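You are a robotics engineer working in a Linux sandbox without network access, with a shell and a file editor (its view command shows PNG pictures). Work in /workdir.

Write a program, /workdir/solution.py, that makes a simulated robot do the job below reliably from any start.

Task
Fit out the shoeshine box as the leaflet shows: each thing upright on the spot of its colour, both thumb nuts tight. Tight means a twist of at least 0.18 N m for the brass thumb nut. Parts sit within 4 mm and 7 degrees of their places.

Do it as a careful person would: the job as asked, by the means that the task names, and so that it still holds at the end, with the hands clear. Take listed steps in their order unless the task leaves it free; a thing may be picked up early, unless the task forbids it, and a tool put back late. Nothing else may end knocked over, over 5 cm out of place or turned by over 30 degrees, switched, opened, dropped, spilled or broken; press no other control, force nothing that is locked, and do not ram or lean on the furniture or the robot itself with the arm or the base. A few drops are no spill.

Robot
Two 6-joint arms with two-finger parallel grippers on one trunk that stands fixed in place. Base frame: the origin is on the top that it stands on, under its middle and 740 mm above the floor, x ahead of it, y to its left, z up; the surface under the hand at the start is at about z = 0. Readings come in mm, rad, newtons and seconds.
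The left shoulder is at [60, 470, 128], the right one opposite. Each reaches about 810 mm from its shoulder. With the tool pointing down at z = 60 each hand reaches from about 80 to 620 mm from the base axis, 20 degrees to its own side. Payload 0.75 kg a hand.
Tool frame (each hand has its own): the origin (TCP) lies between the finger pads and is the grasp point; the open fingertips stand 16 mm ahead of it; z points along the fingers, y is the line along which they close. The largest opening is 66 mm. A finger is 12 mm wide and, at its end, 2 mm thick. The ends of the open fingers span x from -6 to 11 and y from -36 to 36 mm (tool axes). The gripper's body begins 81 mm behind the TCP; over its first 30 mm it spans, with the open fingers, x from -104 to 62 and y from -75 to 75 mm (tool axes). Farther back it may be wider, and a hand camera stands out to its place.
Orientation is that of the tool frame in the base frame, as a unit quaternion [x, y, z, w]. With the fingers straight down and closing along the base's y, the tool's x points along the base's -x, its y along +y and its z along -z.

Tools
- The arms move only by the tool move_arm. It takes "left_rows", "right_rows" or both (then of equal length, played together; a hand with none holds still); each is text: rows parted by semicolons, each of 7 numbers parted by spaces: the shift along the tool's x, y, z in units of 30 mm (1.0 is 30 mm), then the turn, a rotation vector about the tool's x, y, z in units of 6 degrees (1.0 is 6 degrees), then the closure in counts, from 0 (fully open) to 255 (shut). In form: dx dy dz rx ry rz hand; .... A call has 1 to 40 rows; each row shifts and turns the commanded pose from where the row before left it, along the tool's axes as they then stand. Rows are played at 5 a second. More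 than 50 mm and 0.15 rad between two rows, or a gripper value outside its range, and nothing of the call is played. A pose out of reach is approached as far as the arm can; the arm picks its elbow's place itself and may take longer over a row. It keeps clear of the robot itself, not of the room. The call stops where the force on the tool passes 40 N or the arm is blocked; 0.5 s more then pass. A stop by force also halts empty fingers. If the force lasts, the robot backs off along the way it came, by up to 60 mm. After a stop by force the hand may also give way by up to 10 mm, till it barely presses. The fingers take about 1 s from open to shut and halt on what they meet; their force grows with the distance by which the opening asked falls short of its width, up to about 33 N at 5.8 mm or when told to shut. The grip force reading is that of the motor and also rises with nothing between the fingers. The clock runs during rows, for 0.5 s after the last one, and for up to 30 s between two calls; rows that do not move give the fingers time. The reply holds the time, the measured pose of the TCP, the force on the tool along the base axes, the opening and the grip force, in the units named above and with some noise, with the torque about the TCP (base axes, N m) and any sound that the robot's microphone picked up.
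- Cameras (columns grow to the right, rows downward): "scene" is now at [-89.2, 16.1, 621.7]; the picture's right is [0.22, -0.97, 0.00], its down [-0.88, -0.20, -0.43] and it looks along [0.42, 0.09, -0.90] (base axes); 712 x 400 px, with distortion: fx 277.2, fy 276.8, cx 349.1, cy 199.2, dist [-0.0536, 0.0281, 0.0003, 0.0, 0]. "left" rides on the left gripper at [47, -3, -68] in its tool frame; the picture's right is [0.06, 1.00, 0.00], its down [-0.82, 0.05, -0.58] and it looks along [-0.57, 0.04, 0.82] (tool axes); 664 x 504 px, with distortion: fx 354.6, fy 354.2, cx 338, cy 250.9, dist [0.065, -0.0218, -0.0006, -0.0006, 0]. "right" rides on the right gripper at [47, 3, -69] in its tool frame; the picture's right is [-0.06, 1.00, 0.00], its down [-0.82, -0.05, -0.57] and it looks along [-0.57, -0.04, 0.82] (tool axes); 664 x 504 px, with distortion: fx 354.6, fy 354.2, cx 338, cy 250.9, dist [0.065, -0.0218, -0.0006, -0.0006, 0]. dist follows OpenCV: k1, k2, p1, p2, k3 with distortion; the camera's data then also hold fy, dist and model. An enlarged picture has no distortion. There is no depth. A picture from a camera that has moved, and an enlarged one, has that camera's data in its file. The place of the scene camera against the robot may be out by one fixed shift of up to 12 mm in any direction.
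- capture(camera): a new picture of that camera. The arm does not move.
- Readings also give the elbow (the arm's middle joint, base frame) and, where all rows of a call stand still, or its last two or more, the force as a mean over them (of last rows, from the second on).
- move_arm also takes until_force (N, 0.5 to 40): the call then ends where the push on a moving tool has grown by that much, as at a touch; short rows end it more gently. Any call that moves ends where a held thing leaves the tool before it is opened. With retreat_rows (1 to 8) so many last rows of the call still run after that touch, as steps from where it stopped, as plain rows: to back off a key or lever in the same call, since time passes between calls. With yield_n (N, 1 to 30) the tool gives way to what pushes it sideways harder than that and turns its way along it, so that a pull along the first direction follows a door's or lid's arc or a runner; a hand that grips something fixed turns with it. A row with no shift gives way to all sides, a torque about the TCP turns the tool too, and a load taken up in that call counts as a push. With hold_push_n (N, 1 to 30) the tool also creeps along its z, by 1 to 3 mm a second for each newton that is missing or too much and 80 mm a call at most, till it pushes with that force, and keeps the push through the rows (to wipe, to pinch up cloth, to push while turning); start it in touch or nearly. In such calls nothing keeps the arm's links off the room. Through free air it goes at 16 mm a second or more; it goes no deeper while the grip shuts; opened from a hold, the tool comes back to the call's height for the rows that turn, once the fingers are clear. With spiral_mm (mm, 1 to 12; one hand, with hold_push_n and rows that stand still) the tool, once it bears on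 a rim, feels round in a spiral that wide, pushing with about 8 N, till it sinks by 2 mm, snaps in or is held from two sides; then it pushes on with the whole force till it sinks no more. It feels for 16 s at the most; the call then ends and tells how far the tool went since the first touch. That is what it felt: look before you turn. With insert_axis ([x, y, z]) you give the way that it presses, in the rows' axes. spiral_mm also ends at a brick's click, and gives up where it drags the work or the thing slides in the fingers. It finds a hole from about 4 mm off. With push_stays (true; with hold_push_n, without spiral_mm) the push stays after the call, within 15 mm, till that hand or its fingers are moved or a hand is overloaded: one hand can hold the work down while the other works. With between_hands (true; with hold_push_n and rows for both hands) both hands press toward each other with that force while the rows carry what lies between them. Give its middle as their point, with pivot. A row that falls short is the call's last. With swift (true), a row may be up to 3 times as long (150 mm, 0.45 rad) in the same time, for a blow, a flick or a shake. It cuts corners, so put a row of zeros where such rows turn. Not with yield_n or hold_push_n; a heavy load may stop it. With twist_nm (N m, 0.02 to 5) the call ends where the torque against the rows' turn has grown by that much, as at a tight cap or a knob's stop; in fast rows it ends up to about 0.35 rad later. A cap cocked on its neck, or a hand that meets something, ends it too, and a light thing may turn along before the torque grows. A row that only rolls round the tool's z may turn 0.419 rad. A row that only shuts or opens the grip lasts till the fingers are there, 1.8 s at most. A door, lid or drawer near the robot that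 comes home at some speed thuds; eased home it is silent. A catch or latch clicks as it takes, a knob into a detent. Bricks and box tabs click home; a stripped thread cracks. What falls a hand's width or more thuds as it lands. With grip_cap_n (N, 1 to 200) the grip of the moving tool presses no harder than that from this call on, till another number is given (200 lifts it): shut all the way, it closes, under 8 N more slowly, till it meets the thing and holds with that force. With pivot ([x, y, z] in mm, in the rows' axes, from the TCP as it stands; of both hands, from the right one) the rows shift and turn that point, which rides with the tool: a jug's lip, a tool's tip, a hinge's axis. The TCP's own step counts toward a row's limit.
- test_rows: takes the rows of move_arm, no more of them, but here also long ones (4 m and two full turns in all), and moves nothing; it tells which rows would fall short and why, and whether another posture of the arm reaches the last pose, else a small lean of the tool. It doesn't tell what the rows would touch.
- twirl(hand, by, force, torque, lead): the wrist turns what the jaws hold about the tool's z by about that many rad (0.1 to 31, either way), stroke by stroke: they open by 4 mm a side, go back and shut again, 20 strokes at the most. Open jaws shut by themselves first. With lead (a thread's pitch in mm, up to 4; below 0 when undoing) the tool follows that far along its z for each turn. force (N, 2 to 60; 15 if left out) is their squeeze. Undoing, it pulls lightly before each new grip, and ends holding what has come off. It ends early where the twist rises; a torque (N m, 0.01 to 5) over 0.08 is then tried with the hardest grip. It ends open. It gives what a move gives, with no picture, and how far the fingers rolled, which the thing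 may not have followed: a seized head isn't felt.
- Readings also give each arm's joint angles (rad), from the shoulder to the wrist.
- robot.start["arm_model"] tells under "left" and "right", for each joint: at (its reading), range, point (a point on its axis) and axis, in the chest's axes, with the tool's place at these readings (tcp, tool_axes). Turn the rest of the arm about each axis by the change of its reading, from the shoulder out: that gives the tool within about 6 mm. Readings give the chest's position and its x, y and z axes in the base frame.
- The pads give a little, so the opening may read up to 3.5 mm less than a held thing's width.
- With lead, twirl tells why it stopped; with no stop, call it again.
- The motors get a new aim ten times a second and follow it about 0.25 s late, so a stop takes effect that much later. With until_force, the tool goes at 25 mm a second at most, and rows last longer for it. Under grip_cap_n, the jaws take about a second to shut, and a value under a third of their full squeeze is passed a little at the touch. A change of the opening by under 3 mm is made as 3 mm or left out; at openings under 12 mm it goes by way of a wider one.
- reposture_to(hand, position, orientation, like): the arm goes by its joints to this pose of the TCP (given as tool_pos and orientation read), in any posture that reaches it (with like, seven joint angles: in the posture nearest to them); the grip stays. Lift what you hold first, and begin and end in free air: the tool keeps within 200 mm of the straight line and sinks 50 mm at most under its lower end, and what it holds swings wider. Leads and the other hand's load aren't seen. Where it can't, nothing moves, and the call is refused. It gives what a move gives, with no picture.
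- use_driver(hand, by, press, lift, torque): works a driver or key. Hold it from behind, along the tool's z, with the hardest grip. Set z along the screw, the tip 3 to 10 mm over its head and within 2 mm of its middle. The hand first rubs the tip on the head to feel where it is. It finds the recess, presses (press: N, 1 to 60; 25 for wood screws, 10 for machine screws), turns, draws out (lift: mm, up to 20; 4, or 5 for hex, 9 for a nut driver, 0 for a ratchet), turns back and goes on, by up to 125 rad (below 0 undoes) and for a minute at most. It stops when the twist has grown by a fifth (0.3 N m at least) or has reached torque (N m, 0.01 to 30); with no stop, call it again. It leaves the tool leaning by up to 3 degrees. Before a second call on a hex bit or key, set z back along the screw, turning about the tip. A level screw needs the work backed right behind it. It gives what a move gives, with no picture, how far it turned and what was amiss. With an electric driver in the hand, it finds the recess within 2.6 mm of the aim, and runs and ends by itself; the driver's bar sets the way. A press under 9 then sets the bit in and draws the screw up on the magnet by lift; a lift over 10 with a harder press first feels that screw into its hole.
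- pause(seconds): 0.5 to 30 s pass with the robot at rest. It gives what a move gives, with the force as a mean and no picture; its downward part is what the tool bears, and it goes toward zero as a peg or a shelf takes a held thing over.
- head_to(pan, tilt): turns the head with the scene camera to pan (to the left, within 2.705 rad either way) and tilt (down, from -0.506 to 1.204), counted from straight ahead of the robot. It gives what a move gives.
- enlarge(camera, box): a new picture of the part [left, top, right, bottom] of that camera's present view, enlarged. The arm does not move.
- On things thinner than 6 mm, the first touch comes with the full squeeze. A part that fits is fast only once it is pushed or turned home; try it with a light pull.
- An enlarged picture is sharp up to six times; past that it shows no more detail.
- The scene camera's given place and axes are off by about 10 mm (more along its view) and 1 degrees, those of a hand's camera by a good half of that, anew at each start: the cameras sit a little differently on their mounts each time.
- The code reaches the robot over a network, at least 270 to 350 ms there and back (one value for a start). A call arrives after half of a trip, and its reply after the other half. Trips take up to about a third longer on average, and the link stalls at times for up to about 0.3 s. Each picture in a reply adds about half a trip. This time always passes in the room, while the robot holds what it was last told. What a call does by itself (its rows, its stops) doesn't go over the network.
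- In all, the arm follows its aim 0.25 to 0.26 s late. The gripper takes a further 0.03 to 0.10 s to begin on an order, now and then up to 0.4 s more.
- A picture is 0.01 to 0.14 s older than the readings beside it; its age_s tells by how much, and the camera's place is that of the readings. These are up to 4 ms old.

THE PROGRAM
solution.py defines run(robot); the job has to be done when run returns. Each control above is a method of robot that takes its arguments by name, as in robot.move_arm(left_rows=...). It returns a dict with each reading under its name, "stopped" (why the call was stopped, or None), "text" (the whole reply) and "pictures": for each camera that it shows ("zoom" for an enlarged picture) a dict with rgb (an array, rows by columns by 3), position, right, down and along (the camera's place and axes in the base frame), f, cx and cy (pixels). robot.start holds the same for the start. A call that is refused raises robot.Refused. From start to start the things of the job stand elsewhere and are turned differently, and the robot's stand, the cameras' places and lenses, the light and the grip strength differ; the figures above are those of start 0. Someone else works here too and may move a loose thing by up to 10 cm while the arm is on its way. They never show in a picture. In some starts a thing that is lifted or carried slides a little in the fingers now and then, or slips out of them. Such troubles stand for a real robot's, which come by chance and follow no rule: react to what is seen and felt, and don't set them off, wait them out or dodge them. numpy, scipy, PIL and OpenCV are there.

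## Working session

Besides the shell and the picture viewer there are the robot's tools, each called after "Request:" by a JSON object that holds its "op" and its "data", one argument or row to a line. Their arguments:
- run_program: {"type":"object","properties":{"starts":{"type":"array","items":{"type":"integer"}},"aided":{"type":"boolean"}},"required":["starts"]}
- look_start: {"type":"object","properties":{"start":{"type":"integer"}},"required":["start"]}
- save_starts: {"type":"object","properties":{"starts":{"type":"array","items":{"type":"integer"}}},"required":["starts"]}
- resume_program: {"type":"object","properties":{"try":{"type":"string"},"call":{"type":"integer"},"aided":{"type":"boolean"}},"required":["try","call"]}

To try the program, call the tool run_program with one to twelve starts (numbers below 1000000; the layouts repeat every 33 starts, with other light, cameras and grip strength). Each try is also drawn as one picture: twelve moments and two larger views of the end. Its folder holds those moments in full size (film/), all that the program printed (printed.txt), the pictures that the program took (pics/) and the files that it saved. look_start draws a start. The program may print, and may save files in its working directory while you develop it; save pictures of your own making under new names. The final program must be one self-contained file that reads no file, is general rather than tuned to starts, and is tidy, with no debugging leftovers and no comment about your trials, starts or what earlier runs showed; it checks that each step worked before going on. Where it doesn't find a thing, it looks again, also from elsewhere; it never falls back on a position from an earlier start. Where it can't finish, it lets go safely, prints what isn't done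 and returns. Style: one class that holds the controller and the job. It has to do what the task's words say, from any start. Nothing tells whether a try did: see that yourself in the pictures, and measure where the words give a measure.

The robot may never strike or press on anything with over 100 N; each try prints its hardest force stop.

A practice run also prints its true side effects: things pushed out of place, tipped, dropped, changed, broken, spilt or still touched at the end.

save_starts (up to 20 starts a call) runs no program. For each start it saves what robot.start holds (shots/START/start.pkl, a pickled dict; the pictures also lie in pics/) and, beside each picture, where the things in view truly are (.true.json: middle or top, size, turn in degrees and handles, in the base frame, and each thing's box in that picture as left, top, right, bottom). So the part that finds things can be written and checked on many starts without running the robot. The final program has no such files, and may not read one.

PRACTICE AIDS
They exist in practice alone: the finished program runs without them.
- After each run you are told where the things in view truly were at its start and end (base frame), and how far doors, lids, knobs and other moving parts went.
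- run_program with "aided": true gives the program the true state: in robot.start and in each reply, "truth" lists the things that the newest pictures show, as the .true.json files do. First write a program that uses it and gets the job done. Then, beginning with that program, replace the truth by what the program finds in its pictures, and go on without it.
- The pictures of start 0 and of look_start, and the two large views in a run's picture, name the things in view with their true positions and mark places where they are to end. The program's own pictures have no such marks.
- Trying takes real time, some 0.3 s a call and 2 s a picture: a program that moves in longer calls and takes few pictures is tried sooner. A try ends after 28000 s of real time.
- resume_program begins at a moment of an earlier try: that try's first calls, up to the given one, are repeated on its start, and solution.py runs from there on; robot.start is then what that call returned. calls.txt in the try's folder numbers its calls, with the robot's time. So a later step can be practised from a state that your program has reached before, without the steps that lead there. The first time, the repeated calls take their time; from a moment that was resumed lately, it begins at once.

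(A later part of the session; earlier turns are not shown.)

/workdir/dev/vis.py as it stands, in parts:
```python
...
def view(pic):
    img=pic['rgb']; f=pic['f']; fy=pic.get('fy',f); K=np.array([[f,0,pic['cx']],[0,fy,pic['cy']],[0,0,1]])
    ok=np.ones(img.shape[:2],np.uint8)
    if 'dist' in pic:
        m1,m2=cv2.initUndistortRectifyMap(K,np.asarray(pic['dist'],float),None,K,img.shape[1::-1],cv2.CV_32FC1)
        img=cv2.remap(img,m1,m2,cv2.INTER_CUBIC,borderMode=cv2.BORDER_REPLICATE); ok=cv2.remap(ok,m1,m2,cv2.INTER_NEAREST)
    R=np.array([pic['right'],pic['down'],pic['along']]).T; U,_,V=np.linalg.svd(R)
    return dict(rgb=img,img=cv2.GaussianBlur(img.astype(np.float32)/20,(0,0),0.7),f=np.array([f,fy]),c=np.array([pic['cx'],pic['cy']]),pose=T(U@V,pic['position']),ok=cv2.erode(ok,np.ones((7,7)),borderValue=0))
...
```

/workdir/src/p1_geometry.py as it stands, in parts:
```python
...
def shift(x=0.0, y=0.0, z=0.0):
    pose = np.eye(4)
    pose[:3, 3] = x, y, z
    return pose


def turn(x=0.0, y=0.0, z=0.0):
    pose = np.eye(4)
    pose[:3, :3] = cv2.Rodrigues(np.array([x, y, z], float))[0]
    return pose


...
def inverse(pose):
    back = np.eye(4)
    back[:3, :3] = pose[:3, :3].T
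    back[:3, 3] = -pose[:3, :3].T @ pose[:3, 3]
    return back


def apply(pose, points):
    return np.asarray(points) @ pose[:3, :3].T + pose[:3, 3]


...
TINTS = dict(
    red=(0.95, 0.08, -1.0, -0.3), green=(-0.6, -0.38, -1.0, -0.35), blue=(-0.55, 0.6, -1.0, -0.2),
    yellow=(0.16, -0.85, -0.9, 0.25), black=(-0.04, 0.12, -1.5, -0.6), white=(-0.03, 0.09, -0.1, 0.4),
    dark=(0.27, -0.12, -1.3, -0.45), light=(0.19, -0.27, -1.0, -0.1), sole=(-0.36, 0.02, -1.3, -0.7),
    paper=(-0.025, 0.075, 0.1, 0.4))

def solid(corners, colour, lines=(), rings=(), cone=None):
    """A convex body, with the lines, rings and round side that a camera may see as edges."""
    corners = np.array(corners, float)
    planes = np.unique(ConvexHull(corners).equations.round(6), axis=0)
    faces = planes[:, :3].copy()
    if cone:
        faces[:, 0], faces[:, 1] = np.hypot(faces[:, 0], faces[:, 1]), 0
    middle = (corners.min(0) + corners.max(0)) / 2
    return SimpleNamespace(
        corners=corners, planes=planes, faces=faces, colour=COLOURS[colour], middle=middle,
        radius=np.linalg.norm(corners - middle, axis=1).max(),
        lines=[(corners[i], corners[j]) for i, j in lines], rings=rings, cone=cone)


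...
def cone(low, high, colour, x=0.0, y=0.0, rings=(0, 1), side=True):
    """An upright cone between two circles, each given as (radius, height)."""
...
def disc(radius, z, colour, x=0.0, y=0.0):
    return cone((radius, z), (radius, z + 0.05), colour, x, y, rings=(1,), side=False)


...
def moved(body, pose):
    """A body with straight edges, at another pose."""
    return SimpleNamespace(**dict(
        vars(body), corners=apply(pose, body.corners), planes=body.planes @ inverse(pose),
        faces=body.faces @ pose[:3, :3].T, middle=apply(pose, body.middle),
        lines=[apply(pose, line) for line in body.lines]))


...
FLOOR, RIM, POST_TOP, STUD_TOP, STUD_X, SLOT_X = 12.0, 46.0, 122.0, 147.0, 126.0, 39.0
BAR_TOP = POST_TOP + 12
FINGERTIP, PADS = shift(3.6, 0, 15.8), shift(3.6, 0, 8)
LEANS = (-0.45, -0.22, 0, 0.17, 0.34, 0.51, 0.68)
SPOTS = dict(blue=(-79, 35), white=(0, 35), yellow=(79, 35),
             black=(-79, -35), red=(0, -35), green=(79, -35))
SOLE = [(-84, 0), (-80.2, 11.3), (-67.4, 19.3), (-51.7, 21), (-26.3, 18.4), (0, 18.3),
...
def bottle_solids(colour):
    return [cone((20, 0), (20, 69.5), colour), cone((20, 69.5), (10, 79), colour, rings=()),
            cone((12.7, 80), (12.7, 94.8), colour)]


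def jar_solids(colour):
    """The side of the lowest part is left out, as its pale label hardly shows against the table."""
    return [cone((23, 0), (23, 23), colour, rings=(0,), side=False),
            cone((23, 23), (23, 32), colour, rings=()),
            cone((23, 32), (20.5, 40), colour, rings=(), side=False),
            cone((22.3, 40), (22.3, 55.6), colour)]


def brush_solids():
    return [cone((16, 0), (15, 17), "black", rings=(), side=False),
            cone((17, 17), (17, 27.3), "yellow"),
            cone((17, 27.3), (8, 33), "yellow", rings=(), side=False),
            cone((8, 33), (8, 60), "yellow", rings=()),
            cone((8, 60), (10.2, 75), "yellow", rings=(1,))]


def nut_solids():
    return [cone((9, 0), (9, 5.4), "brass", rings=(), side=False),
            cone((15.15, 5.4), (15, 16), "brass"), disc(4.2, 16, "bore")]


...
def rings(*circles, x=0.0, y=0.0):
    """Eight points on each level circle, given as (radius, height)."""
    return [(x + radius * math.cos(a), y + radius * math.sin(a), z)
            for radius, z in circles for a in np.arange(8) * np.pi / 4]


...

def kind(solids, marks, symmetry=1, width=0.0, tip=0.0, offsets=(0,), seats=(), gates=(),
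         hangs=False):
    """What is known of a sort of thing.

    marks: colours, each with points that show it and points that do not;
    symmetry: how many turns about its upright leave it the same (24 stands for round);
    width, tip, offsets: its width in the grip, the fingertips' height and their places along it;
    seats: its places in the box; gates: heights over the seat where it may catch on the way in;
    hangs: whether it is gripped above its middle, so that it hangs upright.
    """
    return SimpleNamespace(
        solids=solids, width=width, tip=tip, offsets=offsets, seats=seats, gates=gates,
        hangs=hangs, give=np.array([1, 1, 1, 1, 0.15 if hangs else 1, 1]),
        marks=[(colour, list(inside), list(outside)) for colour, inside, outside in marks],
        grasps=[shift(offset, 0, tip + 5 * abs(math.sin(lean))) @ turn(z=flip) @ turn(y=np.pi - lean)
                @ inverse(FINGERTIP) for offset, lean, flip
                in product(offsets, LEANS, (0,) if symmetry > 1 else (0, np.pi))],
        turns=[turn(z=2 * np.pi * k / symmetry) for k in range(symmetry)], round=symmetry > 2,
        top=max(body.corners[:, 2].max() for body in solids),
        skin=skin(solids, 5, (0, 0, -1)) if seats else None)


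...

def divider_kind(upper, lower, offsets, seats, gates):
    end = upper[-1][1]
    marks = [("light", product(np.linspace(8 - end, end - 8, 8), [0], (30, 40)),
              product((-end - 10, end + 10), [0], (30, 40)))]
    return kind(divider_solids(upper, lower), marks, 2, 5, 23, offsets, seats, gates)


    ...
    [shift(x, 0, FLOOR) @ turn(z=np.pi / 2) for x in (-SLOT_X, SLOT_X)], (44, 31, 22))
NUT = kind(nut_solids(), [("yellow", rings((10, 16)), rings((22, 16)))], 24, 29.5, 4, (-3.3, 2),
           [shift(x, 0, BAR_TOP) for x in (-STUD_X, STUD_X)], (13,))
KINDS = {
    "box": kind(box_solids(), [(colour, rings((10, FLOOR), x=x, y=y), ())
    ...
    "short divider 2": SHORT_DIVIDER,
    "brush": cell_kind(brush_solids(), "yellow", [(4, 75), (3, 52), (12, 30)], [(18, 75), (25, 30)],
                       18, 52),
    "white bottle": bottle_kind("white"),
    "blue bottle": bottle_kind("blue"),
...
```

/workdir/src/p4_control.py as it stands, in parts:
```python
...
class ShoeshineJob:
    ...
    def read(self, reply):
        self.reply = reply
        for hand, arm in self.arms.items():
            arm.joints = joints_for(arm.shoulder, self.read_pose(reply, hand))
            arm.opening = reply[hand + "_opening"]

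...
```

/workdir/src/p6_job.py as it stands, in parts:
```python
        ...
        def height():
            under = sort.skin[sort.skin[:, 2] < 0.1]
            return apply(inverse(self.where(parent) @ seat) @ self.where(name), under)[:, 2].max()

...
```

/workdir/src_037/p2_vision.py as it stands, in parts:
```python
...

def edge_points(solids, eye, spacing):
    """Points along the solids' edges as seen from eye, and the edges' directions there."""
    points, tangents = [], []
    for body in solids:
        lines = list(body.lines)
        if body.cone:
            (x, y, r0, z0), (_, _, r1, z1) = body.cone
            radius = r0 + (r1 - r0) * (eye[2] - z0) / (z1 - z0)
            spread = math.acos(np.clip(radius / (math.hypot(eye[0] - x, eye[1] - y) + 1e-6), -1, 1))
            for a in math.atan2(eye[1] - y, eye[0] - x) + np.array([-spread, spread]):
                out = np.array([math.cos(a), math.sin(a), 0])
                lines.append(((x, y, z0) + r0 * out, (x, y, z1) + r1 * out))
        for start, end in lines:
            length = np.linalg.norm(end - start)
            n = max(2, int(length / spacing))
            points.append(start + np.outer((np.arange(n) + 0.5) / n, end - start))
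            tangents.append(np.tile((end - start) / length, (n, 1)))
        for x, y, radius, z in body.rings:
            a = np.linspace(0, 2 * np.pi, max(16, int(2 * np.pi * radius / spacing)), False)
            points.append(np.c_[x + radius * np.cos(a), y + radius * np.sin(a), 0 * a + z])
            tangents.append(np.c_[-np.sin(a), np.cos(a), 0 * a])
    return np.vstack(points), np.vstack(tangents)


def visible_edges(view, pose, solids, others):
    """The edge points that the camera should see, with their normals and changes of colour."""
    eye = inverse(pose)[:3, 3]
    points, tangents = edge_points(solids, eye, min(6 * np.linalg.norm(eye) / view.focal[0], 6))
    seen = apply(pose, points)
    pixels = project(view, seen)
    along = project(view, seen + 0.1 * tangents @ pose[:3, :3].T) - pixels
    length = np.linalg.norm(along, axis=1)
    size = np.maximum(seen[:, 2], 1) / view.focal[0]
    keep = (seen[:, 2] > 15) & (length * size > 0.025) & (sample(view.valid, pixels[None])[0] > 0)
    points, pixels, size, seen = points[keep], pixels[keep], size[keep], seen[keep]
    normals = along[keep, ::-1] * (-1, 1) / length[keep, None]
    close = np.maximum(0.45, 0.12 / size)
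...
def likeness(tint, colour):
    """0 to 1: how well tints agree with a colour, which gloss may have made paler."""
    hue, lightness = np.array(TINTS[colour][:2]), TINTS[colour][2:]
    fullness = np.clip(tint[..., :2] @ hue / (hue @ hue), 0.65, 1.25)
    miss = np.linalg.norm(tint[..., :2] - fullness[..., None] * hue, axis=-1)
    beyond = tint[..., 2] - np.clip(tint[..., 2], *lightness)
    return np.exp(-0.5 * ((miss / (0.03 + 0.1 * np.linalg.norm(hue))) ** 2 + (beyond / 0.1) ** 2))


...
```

View /workdir/tmp/a.png

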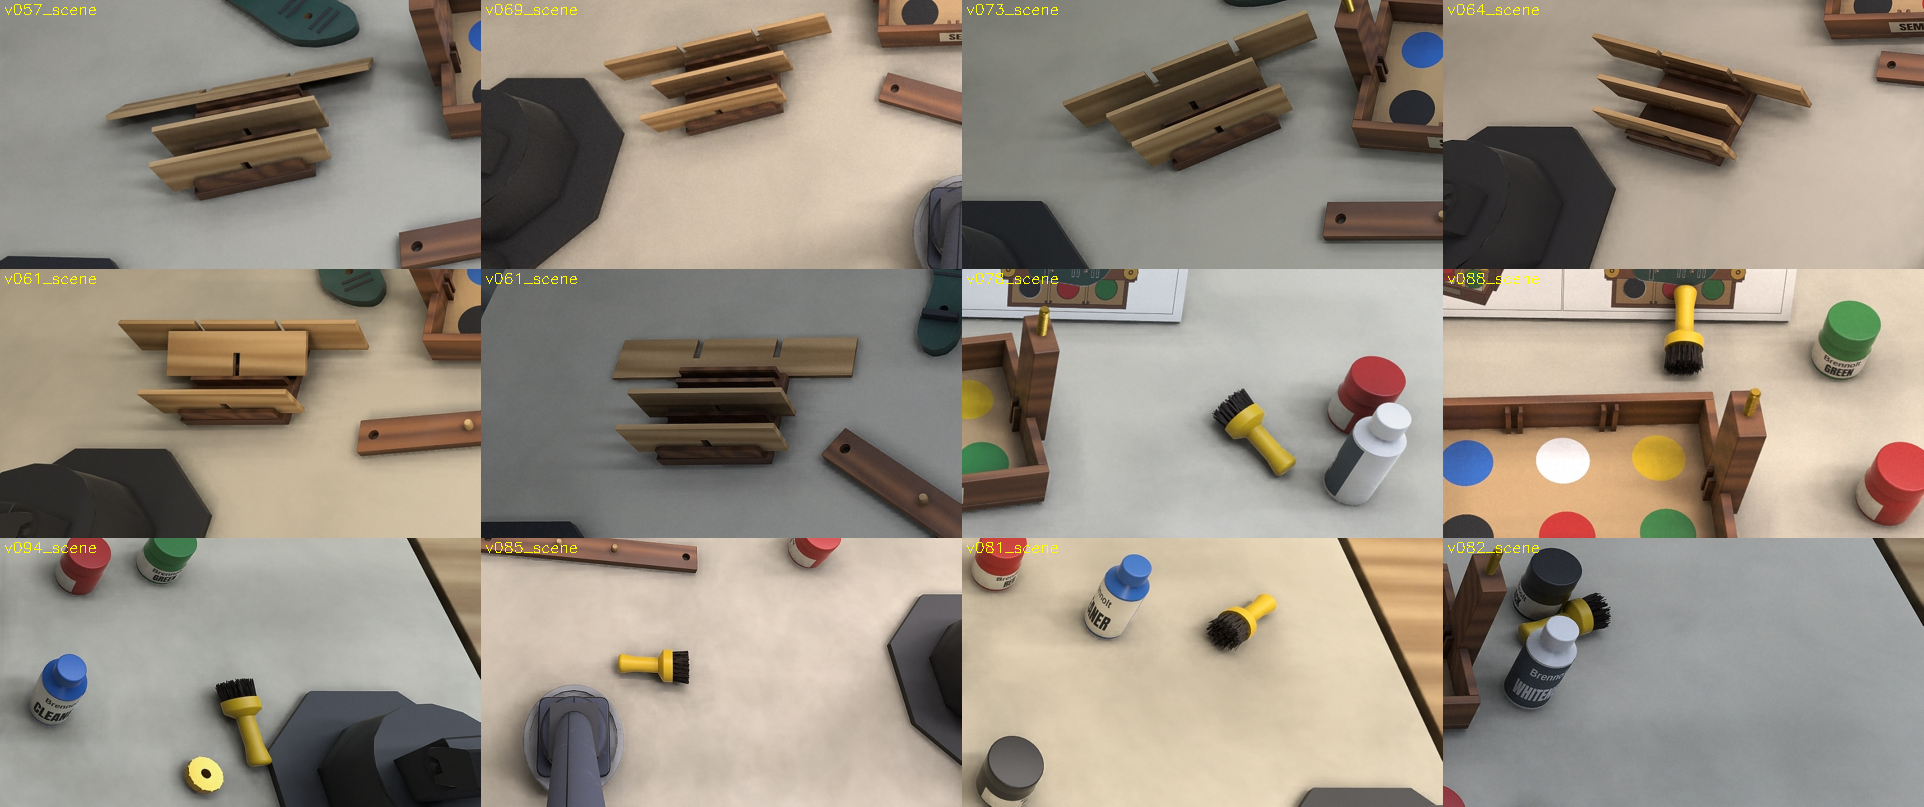

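View /workdir/tmp/b.png

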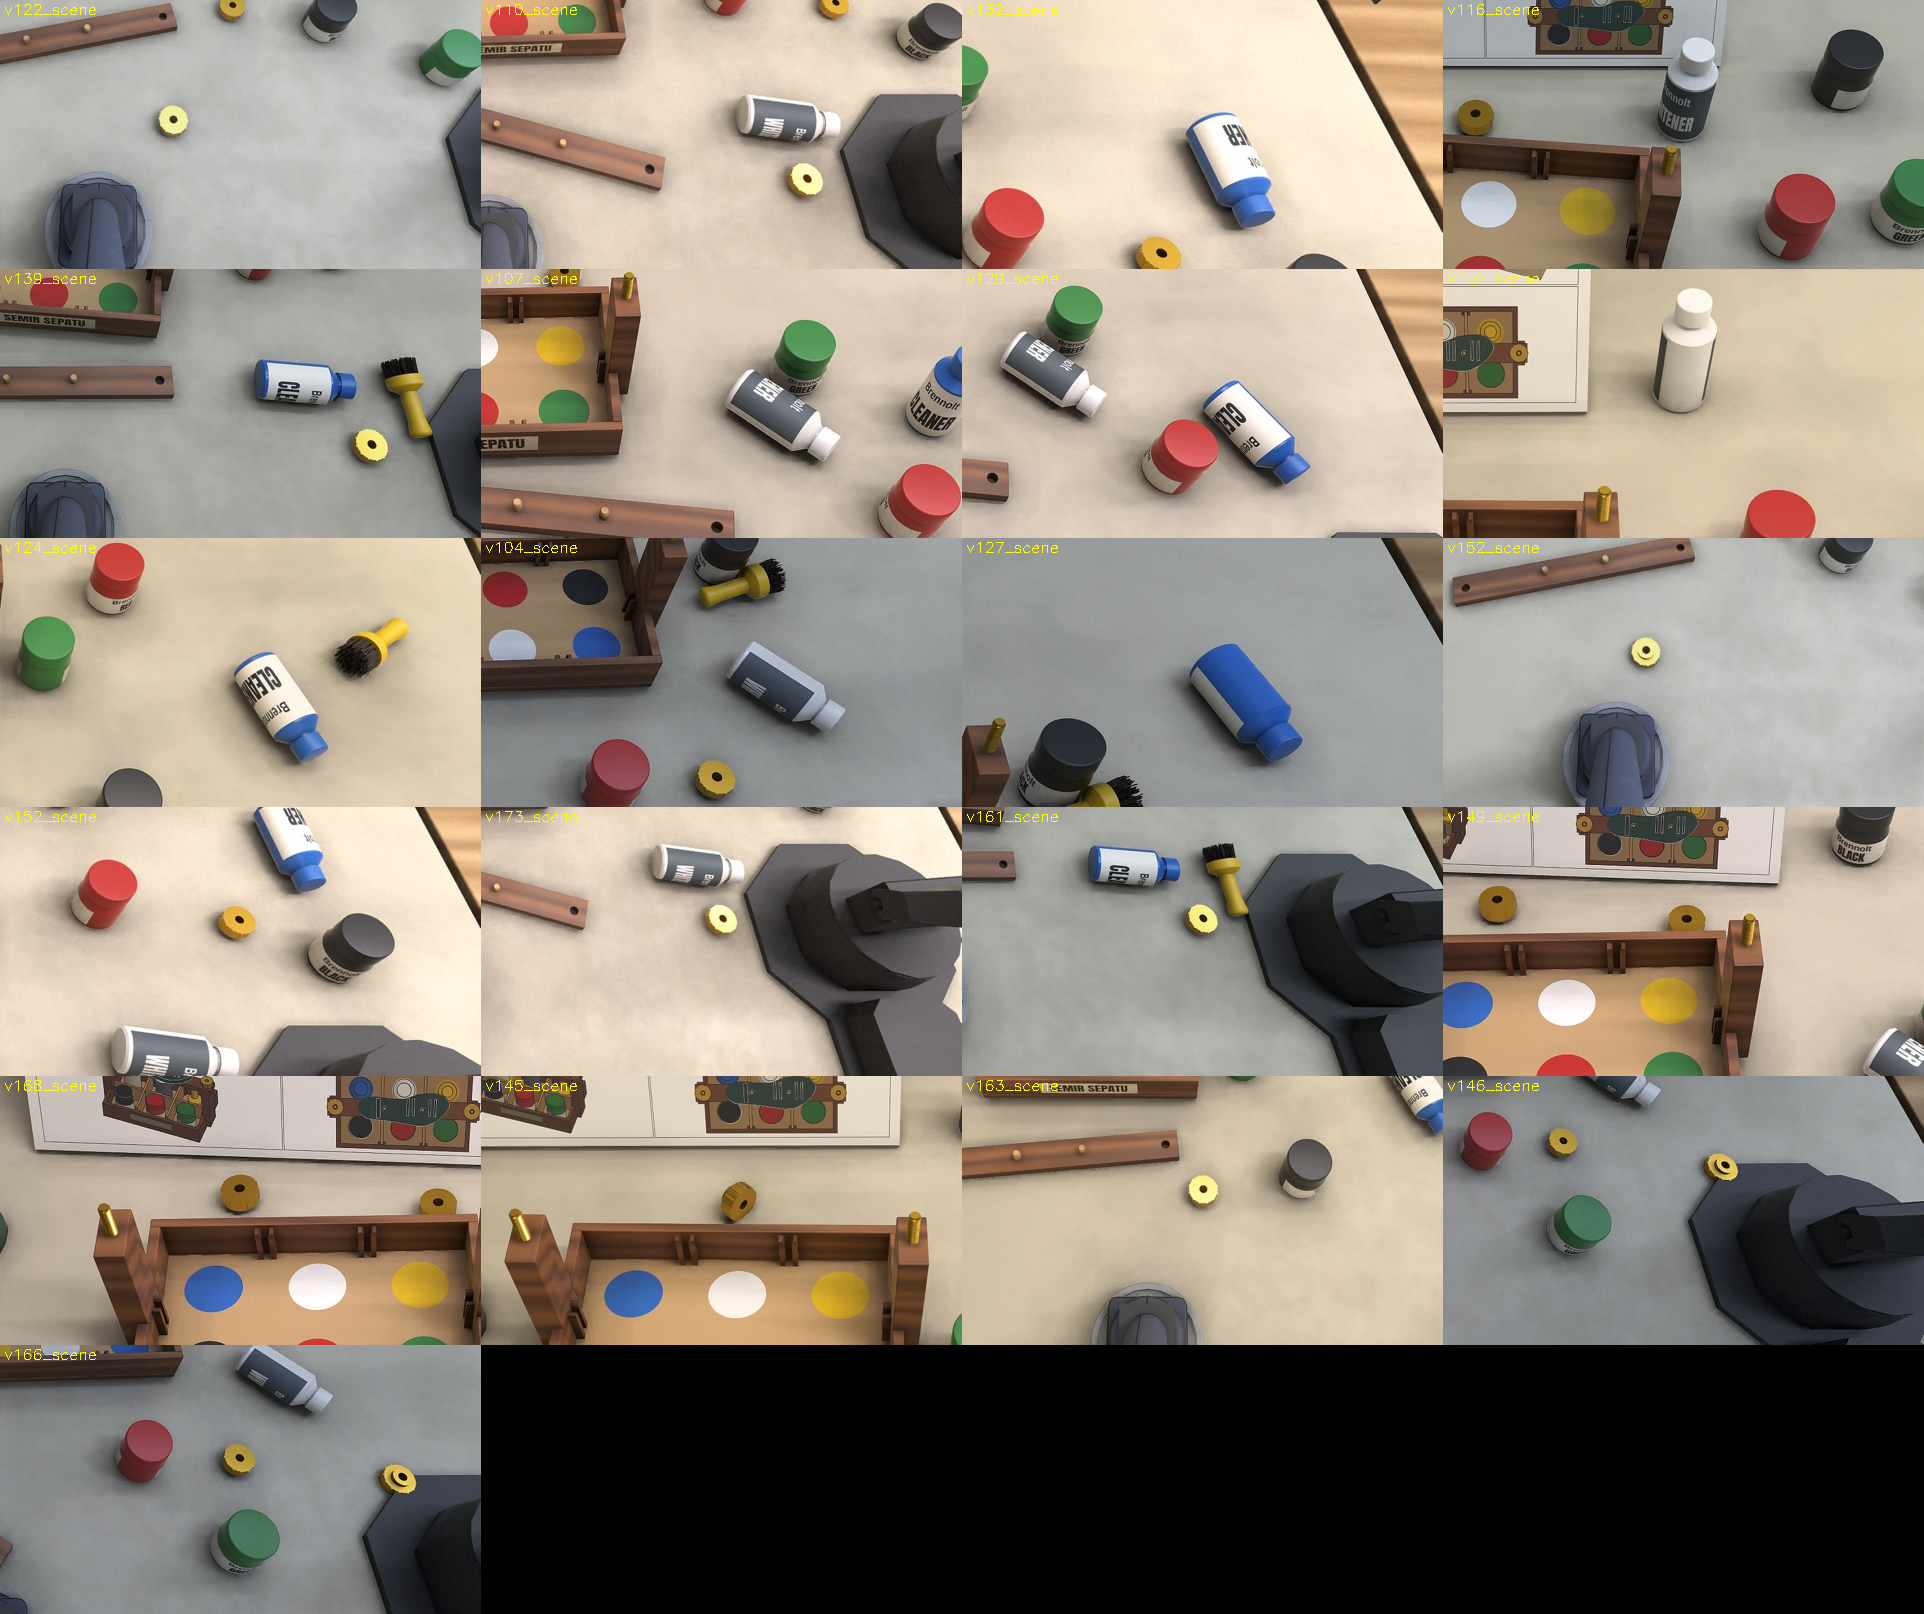

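```bash
cd /workdir; cp -r src src_038; cd src; python - <<'EOF'
import re
def sub(f, a, b, n=1):
    s = open(f).read(); assert s.count(a) == n, (f, a, s.count(a)); open(f, 'w').write(s.replace(a, b))
g='p1_geometry.py'
sub(g, '''    paper=(-0.025, 0.075, 0.1, 0.4))''', '''    paper=(-0.025, 0.075, 0.1, 0.4), table=(0, 0, -0.45, 0.06))''')
sub(g, '''        radius=np.linalg.norm(corners - middle, axis=1).max(),
''', '''        radius=np.linalg.norm(corners - middle, axis=1).max(), frame=np.eye(4),
''')
sub(g, '''    """A body with straight edges, at another pose."""
''', '''    """A body at another pose; its lines, rings and round side stay in its own frame."""
''')
sub(g, '''middle=apply(pose, body.middle),
        lines=[apply(pose, line) for line in body.lines]))''', '''middle=apply(pose, body.middle), frame=pose @ body.frame))''')
sub(g, '''    return [cone((9, 0), (9, 5.4), "brass", rings=(), side=False),
            cone((15.15, 5.4), (15, 16), "brass"), disc(4.2, 16, "bore")]''',
'''    return [cone((9, 0), (9, 5.4), "brass", rings=(0,), side=False), disc(4.2, -0.05, "bore"),
            cone((15.15, 5.4), (15, 16), "brass"), disc(4.2, 16, "bore")]''')
s = open(g).read()
a, b = s.index('def kind('), s.index('def divider_kind')
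s = s[:a] + '''def abreast(*rows):
    """Points to both sides of a round thing's axis, from rows of (distance, height)."""
    return [(0, side * y, z) for y, z in rows for side in (-1, 1)]


def kind(solids, marks, symmetry=1, width=0.0, tip=0.0, offsets=(0,), seats=(), gates=(),
         hangs=False, leans=LEANS):
    """What is known of a sort of thing.

    marks: colours, each with points that show it and points that do not;
    symmetry: how many turns about its upright leave it the same (24 stands for round);
    width, tip, offsets: its width in the grip, the fingertips' height and their places along it;
    seats: its places in the box; gates: heights over the seat where it may catch on the way in;
    hangs: whether it is gripped above its middle, so that it hangs upright;
    leans: how the fingers may lean when they grip it.
    """
    flips = (0,) if symmetry > 1 and seats else (0, np.pi)
    return SimpleNamespace(
        solids=solids, width=width, tip=tip, seats=seats, gates=gates,
        hangs=hangs, give=np.array([1, 1, 1, 1, 0.15 if hangs else 1, 1]),
        marks=[(colour, list(inside), list(outside)) for colour, inside, outside in marks],
        grasps=[shift(offset, 0, tip) @ turn(z=flip)
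                @ shift(6 * math.sin(lean), 0, 5 * abs(math.sin(lean))) @ turn(y=np.pi - lean)
                @ inverse(FINGERTIP) for offset, lean, flip in product(offsets, leans, flips)],
        turns=[turn(z=2 * np.pi * k / symmetry) for k in range(symmetry)], round=symmetry > 2,
        top=max(body.corners[:, 2].max() for body in solids),
        skin=skin(solids, 5, (0, 0, -1)) if width else None, rest=np.eye(4), falls=[], righted=None)


def may_fall(sort, angle, height, middle, offsets, **marks):
    """Adds a way in which a round thing may come to lie, a quarter turn on from the last one.

    It is then tipped by an angle, and the point of its axis at middle lies at a height.
    """
    rest = shift(z=height) @ turn(y=angle) @ shift(z=-middle)
    marks = [(colour, *(apply(rest, abreast(*rows)) for rows in pair)) for colour, pair in marks.items()]
    fall = kind([moved(body, rest) for body in sort.solids], marks, 24 if angle == np.pi else 1,
                sort.width, max(2.5, height - 8), offsets, leans=STEEP_LEANS)
    fall.rest, fall.righted = rest, [sort, *sort.falls][-1]
    sort.falls.append(fall)
    return sort


def cell_kind(solids, colour, inside, outside, width, tip):
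    return kind(solids, [(colour, rings(*inside), rings(*outside))], 24, width, tip,
                seats=[shift(*SPOTS[colour], FLOOR)], gates=(44,), hangs=True)


def bottle_kind(colour):
    sort = cell_kind(bottle_solids(colour), colour, [(6, 95), (15, 74)], [(21, 95), (28, 74)], 40, 54)
    return may_fall(sort, np.pi / 2, 20, 45, (-18, 0, 14),
                    anything=(product([12], (8, 25, 42, 60)), [(0, -22), *product([33], (10, 35, 60))]),
                    **{colour: ([(10, 73), (5, 83), (5, 91)], [(24, 88), (0, 118)])})


def jar_kind(colour):
    sort = cell_kind(jar_solids(colour), colour, [(6, 56), (16, 56)], [(30, 56)], 44.6, 41)
    return may_fall(sort, np.pi / 2, 23, 28, (-10, 20),
                    anything=(product([14], (5, 18)), [(37, 12), (0, -24)]),
                    **{colour: (product((5, 14), (34, 50)), [(37, 45), (0, 80), (5, 12)])})


def brush_kind():
    sort = cell_kind(brush_solids(), "yellow", [(4, 75), (3, 52), (12, 30)], [(18, 75), (25, 30)], 18, 52)
    return may_fall(sort, np.pi / 2 + 0.14, 13, 54, (-6, 8),
                    yellow=([(11, 22), (2, 36), (2, 50), (3, 70)], [(18, 55), (0, 92)]),
                    anything=([(9, 5), (9, 12)], [(28, 8)]))


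def nut_kind():
    sort = kind(nut_solids(), [("yellow", rings((10, 16)), rings((22, 16)))], 24, 29.5, 4, (-3.3, 2),
                [shift(x, 0, BAR_TOP) for x in (-STUD_X, STUD_X)], (13,))
    may_fall(sort, np.pi / 2, 15, 10.7, (0,), yellow=([(3, 10.7), (9, 10.7)], [(26, 10.7), (0, -14), (0, 34)]))
    return may_fall(sort, np.pi, 5.3, 10.7, (0,), yellow=([(3, 5.4), (10, 5.4)], [(22, 5.4)]))


''' + s[b:]
a, b = s.index('NUT = kind('), s.index('KINDS = {')
s = s[:a] + 'NUT = nut_kind()\n' + s[b:]
a, b = s.index('    "brush": cell_kind'), s.index('    "white bottle"')
s = s[:a] + '    "brush": brush_kind(),\n' + s[b:]
s = s.replace('''LEANS = (-0.45, -0.22, 0, 0.17, 0.34, 0.51, 0.68)
''', '''LEANS = (-0.45, -0.22, 0, 0.17, 0.34, 0.51, 0.68)
STEEP_LEANS = (-0.68, -0.5, -0.3, 0, 0.3, 0.65, 0.89)
''')
open(g, 'w').write(s)

v='p2_vision.py'
s = open(v).read()
a, b = s.index('def edge_points'), s.index('def visible_edges')
s = s[:a] + '''def edge_points(body, eye, spacing):
    """Points along a solid's edges as seen from eye, and the edges' directions there."""
    eye, lines = apply(inverse(body.frame), eye), list(body.lines)
    points, tangents = [np.zeros((0, 3))], [np.zeros((0, 3))]
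    if body.cone:
        (x, y, r0, z0), (_, _, r1, z1) = body.cone
        radius = r0 + (r1 - r0) * (eye[2] - z0) / (z1 - z0)
        spread = math.acos(np.clip(radius / (math.hypot(eye[0] - x, eye[1] - y) + 1e-6), -1, 1))
        for a in math.atan2(eye[1] - y, eye[0] - x) + np.array([-spread, spread]):
            out = np.array([math.cos(a), math.sin(a), 0])
            lines.append(((x, y, z0) + r0 * out, (x, y, z1) + r1 * out))
    for start, end in lines:
        length = np.linalg.norm(end - start)
        n = max(2, int(length / spacing))
        points.append(start + np.outer((np.arange(n) + 0.5) / n, end - start))
        tangents.append(np.tile((end - start) / length, (n, 1)))
    for x, y, radius, z in body.rings:
        a = np.linspace(0, 2 * np.pi, max(16, int(2 * np.pi * radius / spacing)), False)
        points.append(np.c_[x + radius * np.cos(a), y + radius * np.sin(a), 0 * a + z])
        tangents.append(np.c_[-np.sin(a), np.cos(a), 0 * a])
    return apply(body.frame, np.vstack(points)), np.vstack(tangents) @ body.frame[:3, :3].T


''' + s[b:]
open(v, 'w').write(s)
sub(v, '''    points, tangents = edge_points(solids, eye, min(6 * np.linalg.norm(eye) / view.focal[0], 6))
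''', '''    spacing = min(6 * np.linalg.norm(eye) / view.focal[0], 6)
    points, tangents = map(np.vstack, zip(*(edge_points(body, eye, spacing) for body in solids)))
''')
sub(v, '''    hue, lightness = np.array(TINTS[colour][:2]), TINTS[colour][2:]
    fullness = np.clip(tint[..., :2] @ hue / (hue @ hue), 0.65, 1.25)''', '''    if colour == "anything":
        return 1 - likeness(tint, "table")
    hue, lightness = np.array(TINTS[colour][:2]), TINTS[colour][2:]
    fullness = np.clip(tint[..., :2] @ hue / (hue @ hue + 1e-9), 0.65, 1.25)''')
EOF
grep -n "KINDS" p4_control.py p5_plan.py p6_job.py
```

```text
p4_control.py:28:        names = list(KINDS) + [hand + " fingers" for hand in HANDS]
p4_control.py:63:        if name in KINDS and self.things[name].parent in HANDS:
p4_control.py:89:        if name in KINDS:
p4_control.py:90:            return KINDS[name].solids
p4_control.py:262:                 for colour, inside, outside in KINDS[member].marks]
p4_control.py:263:        return best_places(marks, 1 if riders else len(KINDS[name].turns), shows, taken)
p4_control.py:267:        rough = not KINDS[name].round
p4_control.py:425:        points = (apply(inverse(now) @ self.where(held), KINDS[held].skin) if held
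p5_plan.py:41:            load = apply(inverse(self.where(hand)) @ self.where(arm.held), KINDS[arm.held].skin)
p5_plan.py:124:        sort = KINDS[name]
p5_plan.py:132:                 if other != name and (parent == "holder" or KINDS[other] is KINDS[name])]
p5_plan.py:139:        return [place for place in slots + self.vacant(name, "box", KINDS[name].seats)
p5_plan.py:144:        seats = self.vacant(name, "box", KINDS[name].seats)
p5_plan.py:147:        first = max if KINDS[name] is NUT else min
p5_plan.py:151:        return KINDS[name] is NUT and self.things[name].parent == "box"
p5_plan.py:155:        sort = KINDS[name]
p5_plan.py:173:        sort, home = KINDS[name], self.home(name)
p6_job.py:5:        place, parent = apply(self.where(name), (0, 0, KINDS[name].top / 2)), self.things[name].parent
p6_job.py:32:        hand, sort = plan.hand, KINDS[name]
p6_job.py:63:        return arm.held is not None and arm.opening < KINDS[arm.held].width - 4.5
p6_job.py:72:        sort = KINDS[name]
p6_job.py:117:        if (not KINDS[name].round and self.measure(view, name) is False
p6_job.py:128:        sort, grasp, options = KINDS[arm.held], self.holding_at(hand, shift(z=4)), []
p6_job.py:151:        sort = KINDS[name]
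p6_job.py:194:        sort = KINDS[name]
p6_job.py:299:        sort = KINDS[name]
p6_job.py:319:        if KINDS[name] is NUT and plan.direct:
p6_job.py:325:        if parent and not KINDS[name].round:
p6_job.py:376:        names = [name for name in self.to_do() if KINDS[name] is KINDS[self.to_do()[0]]]
```

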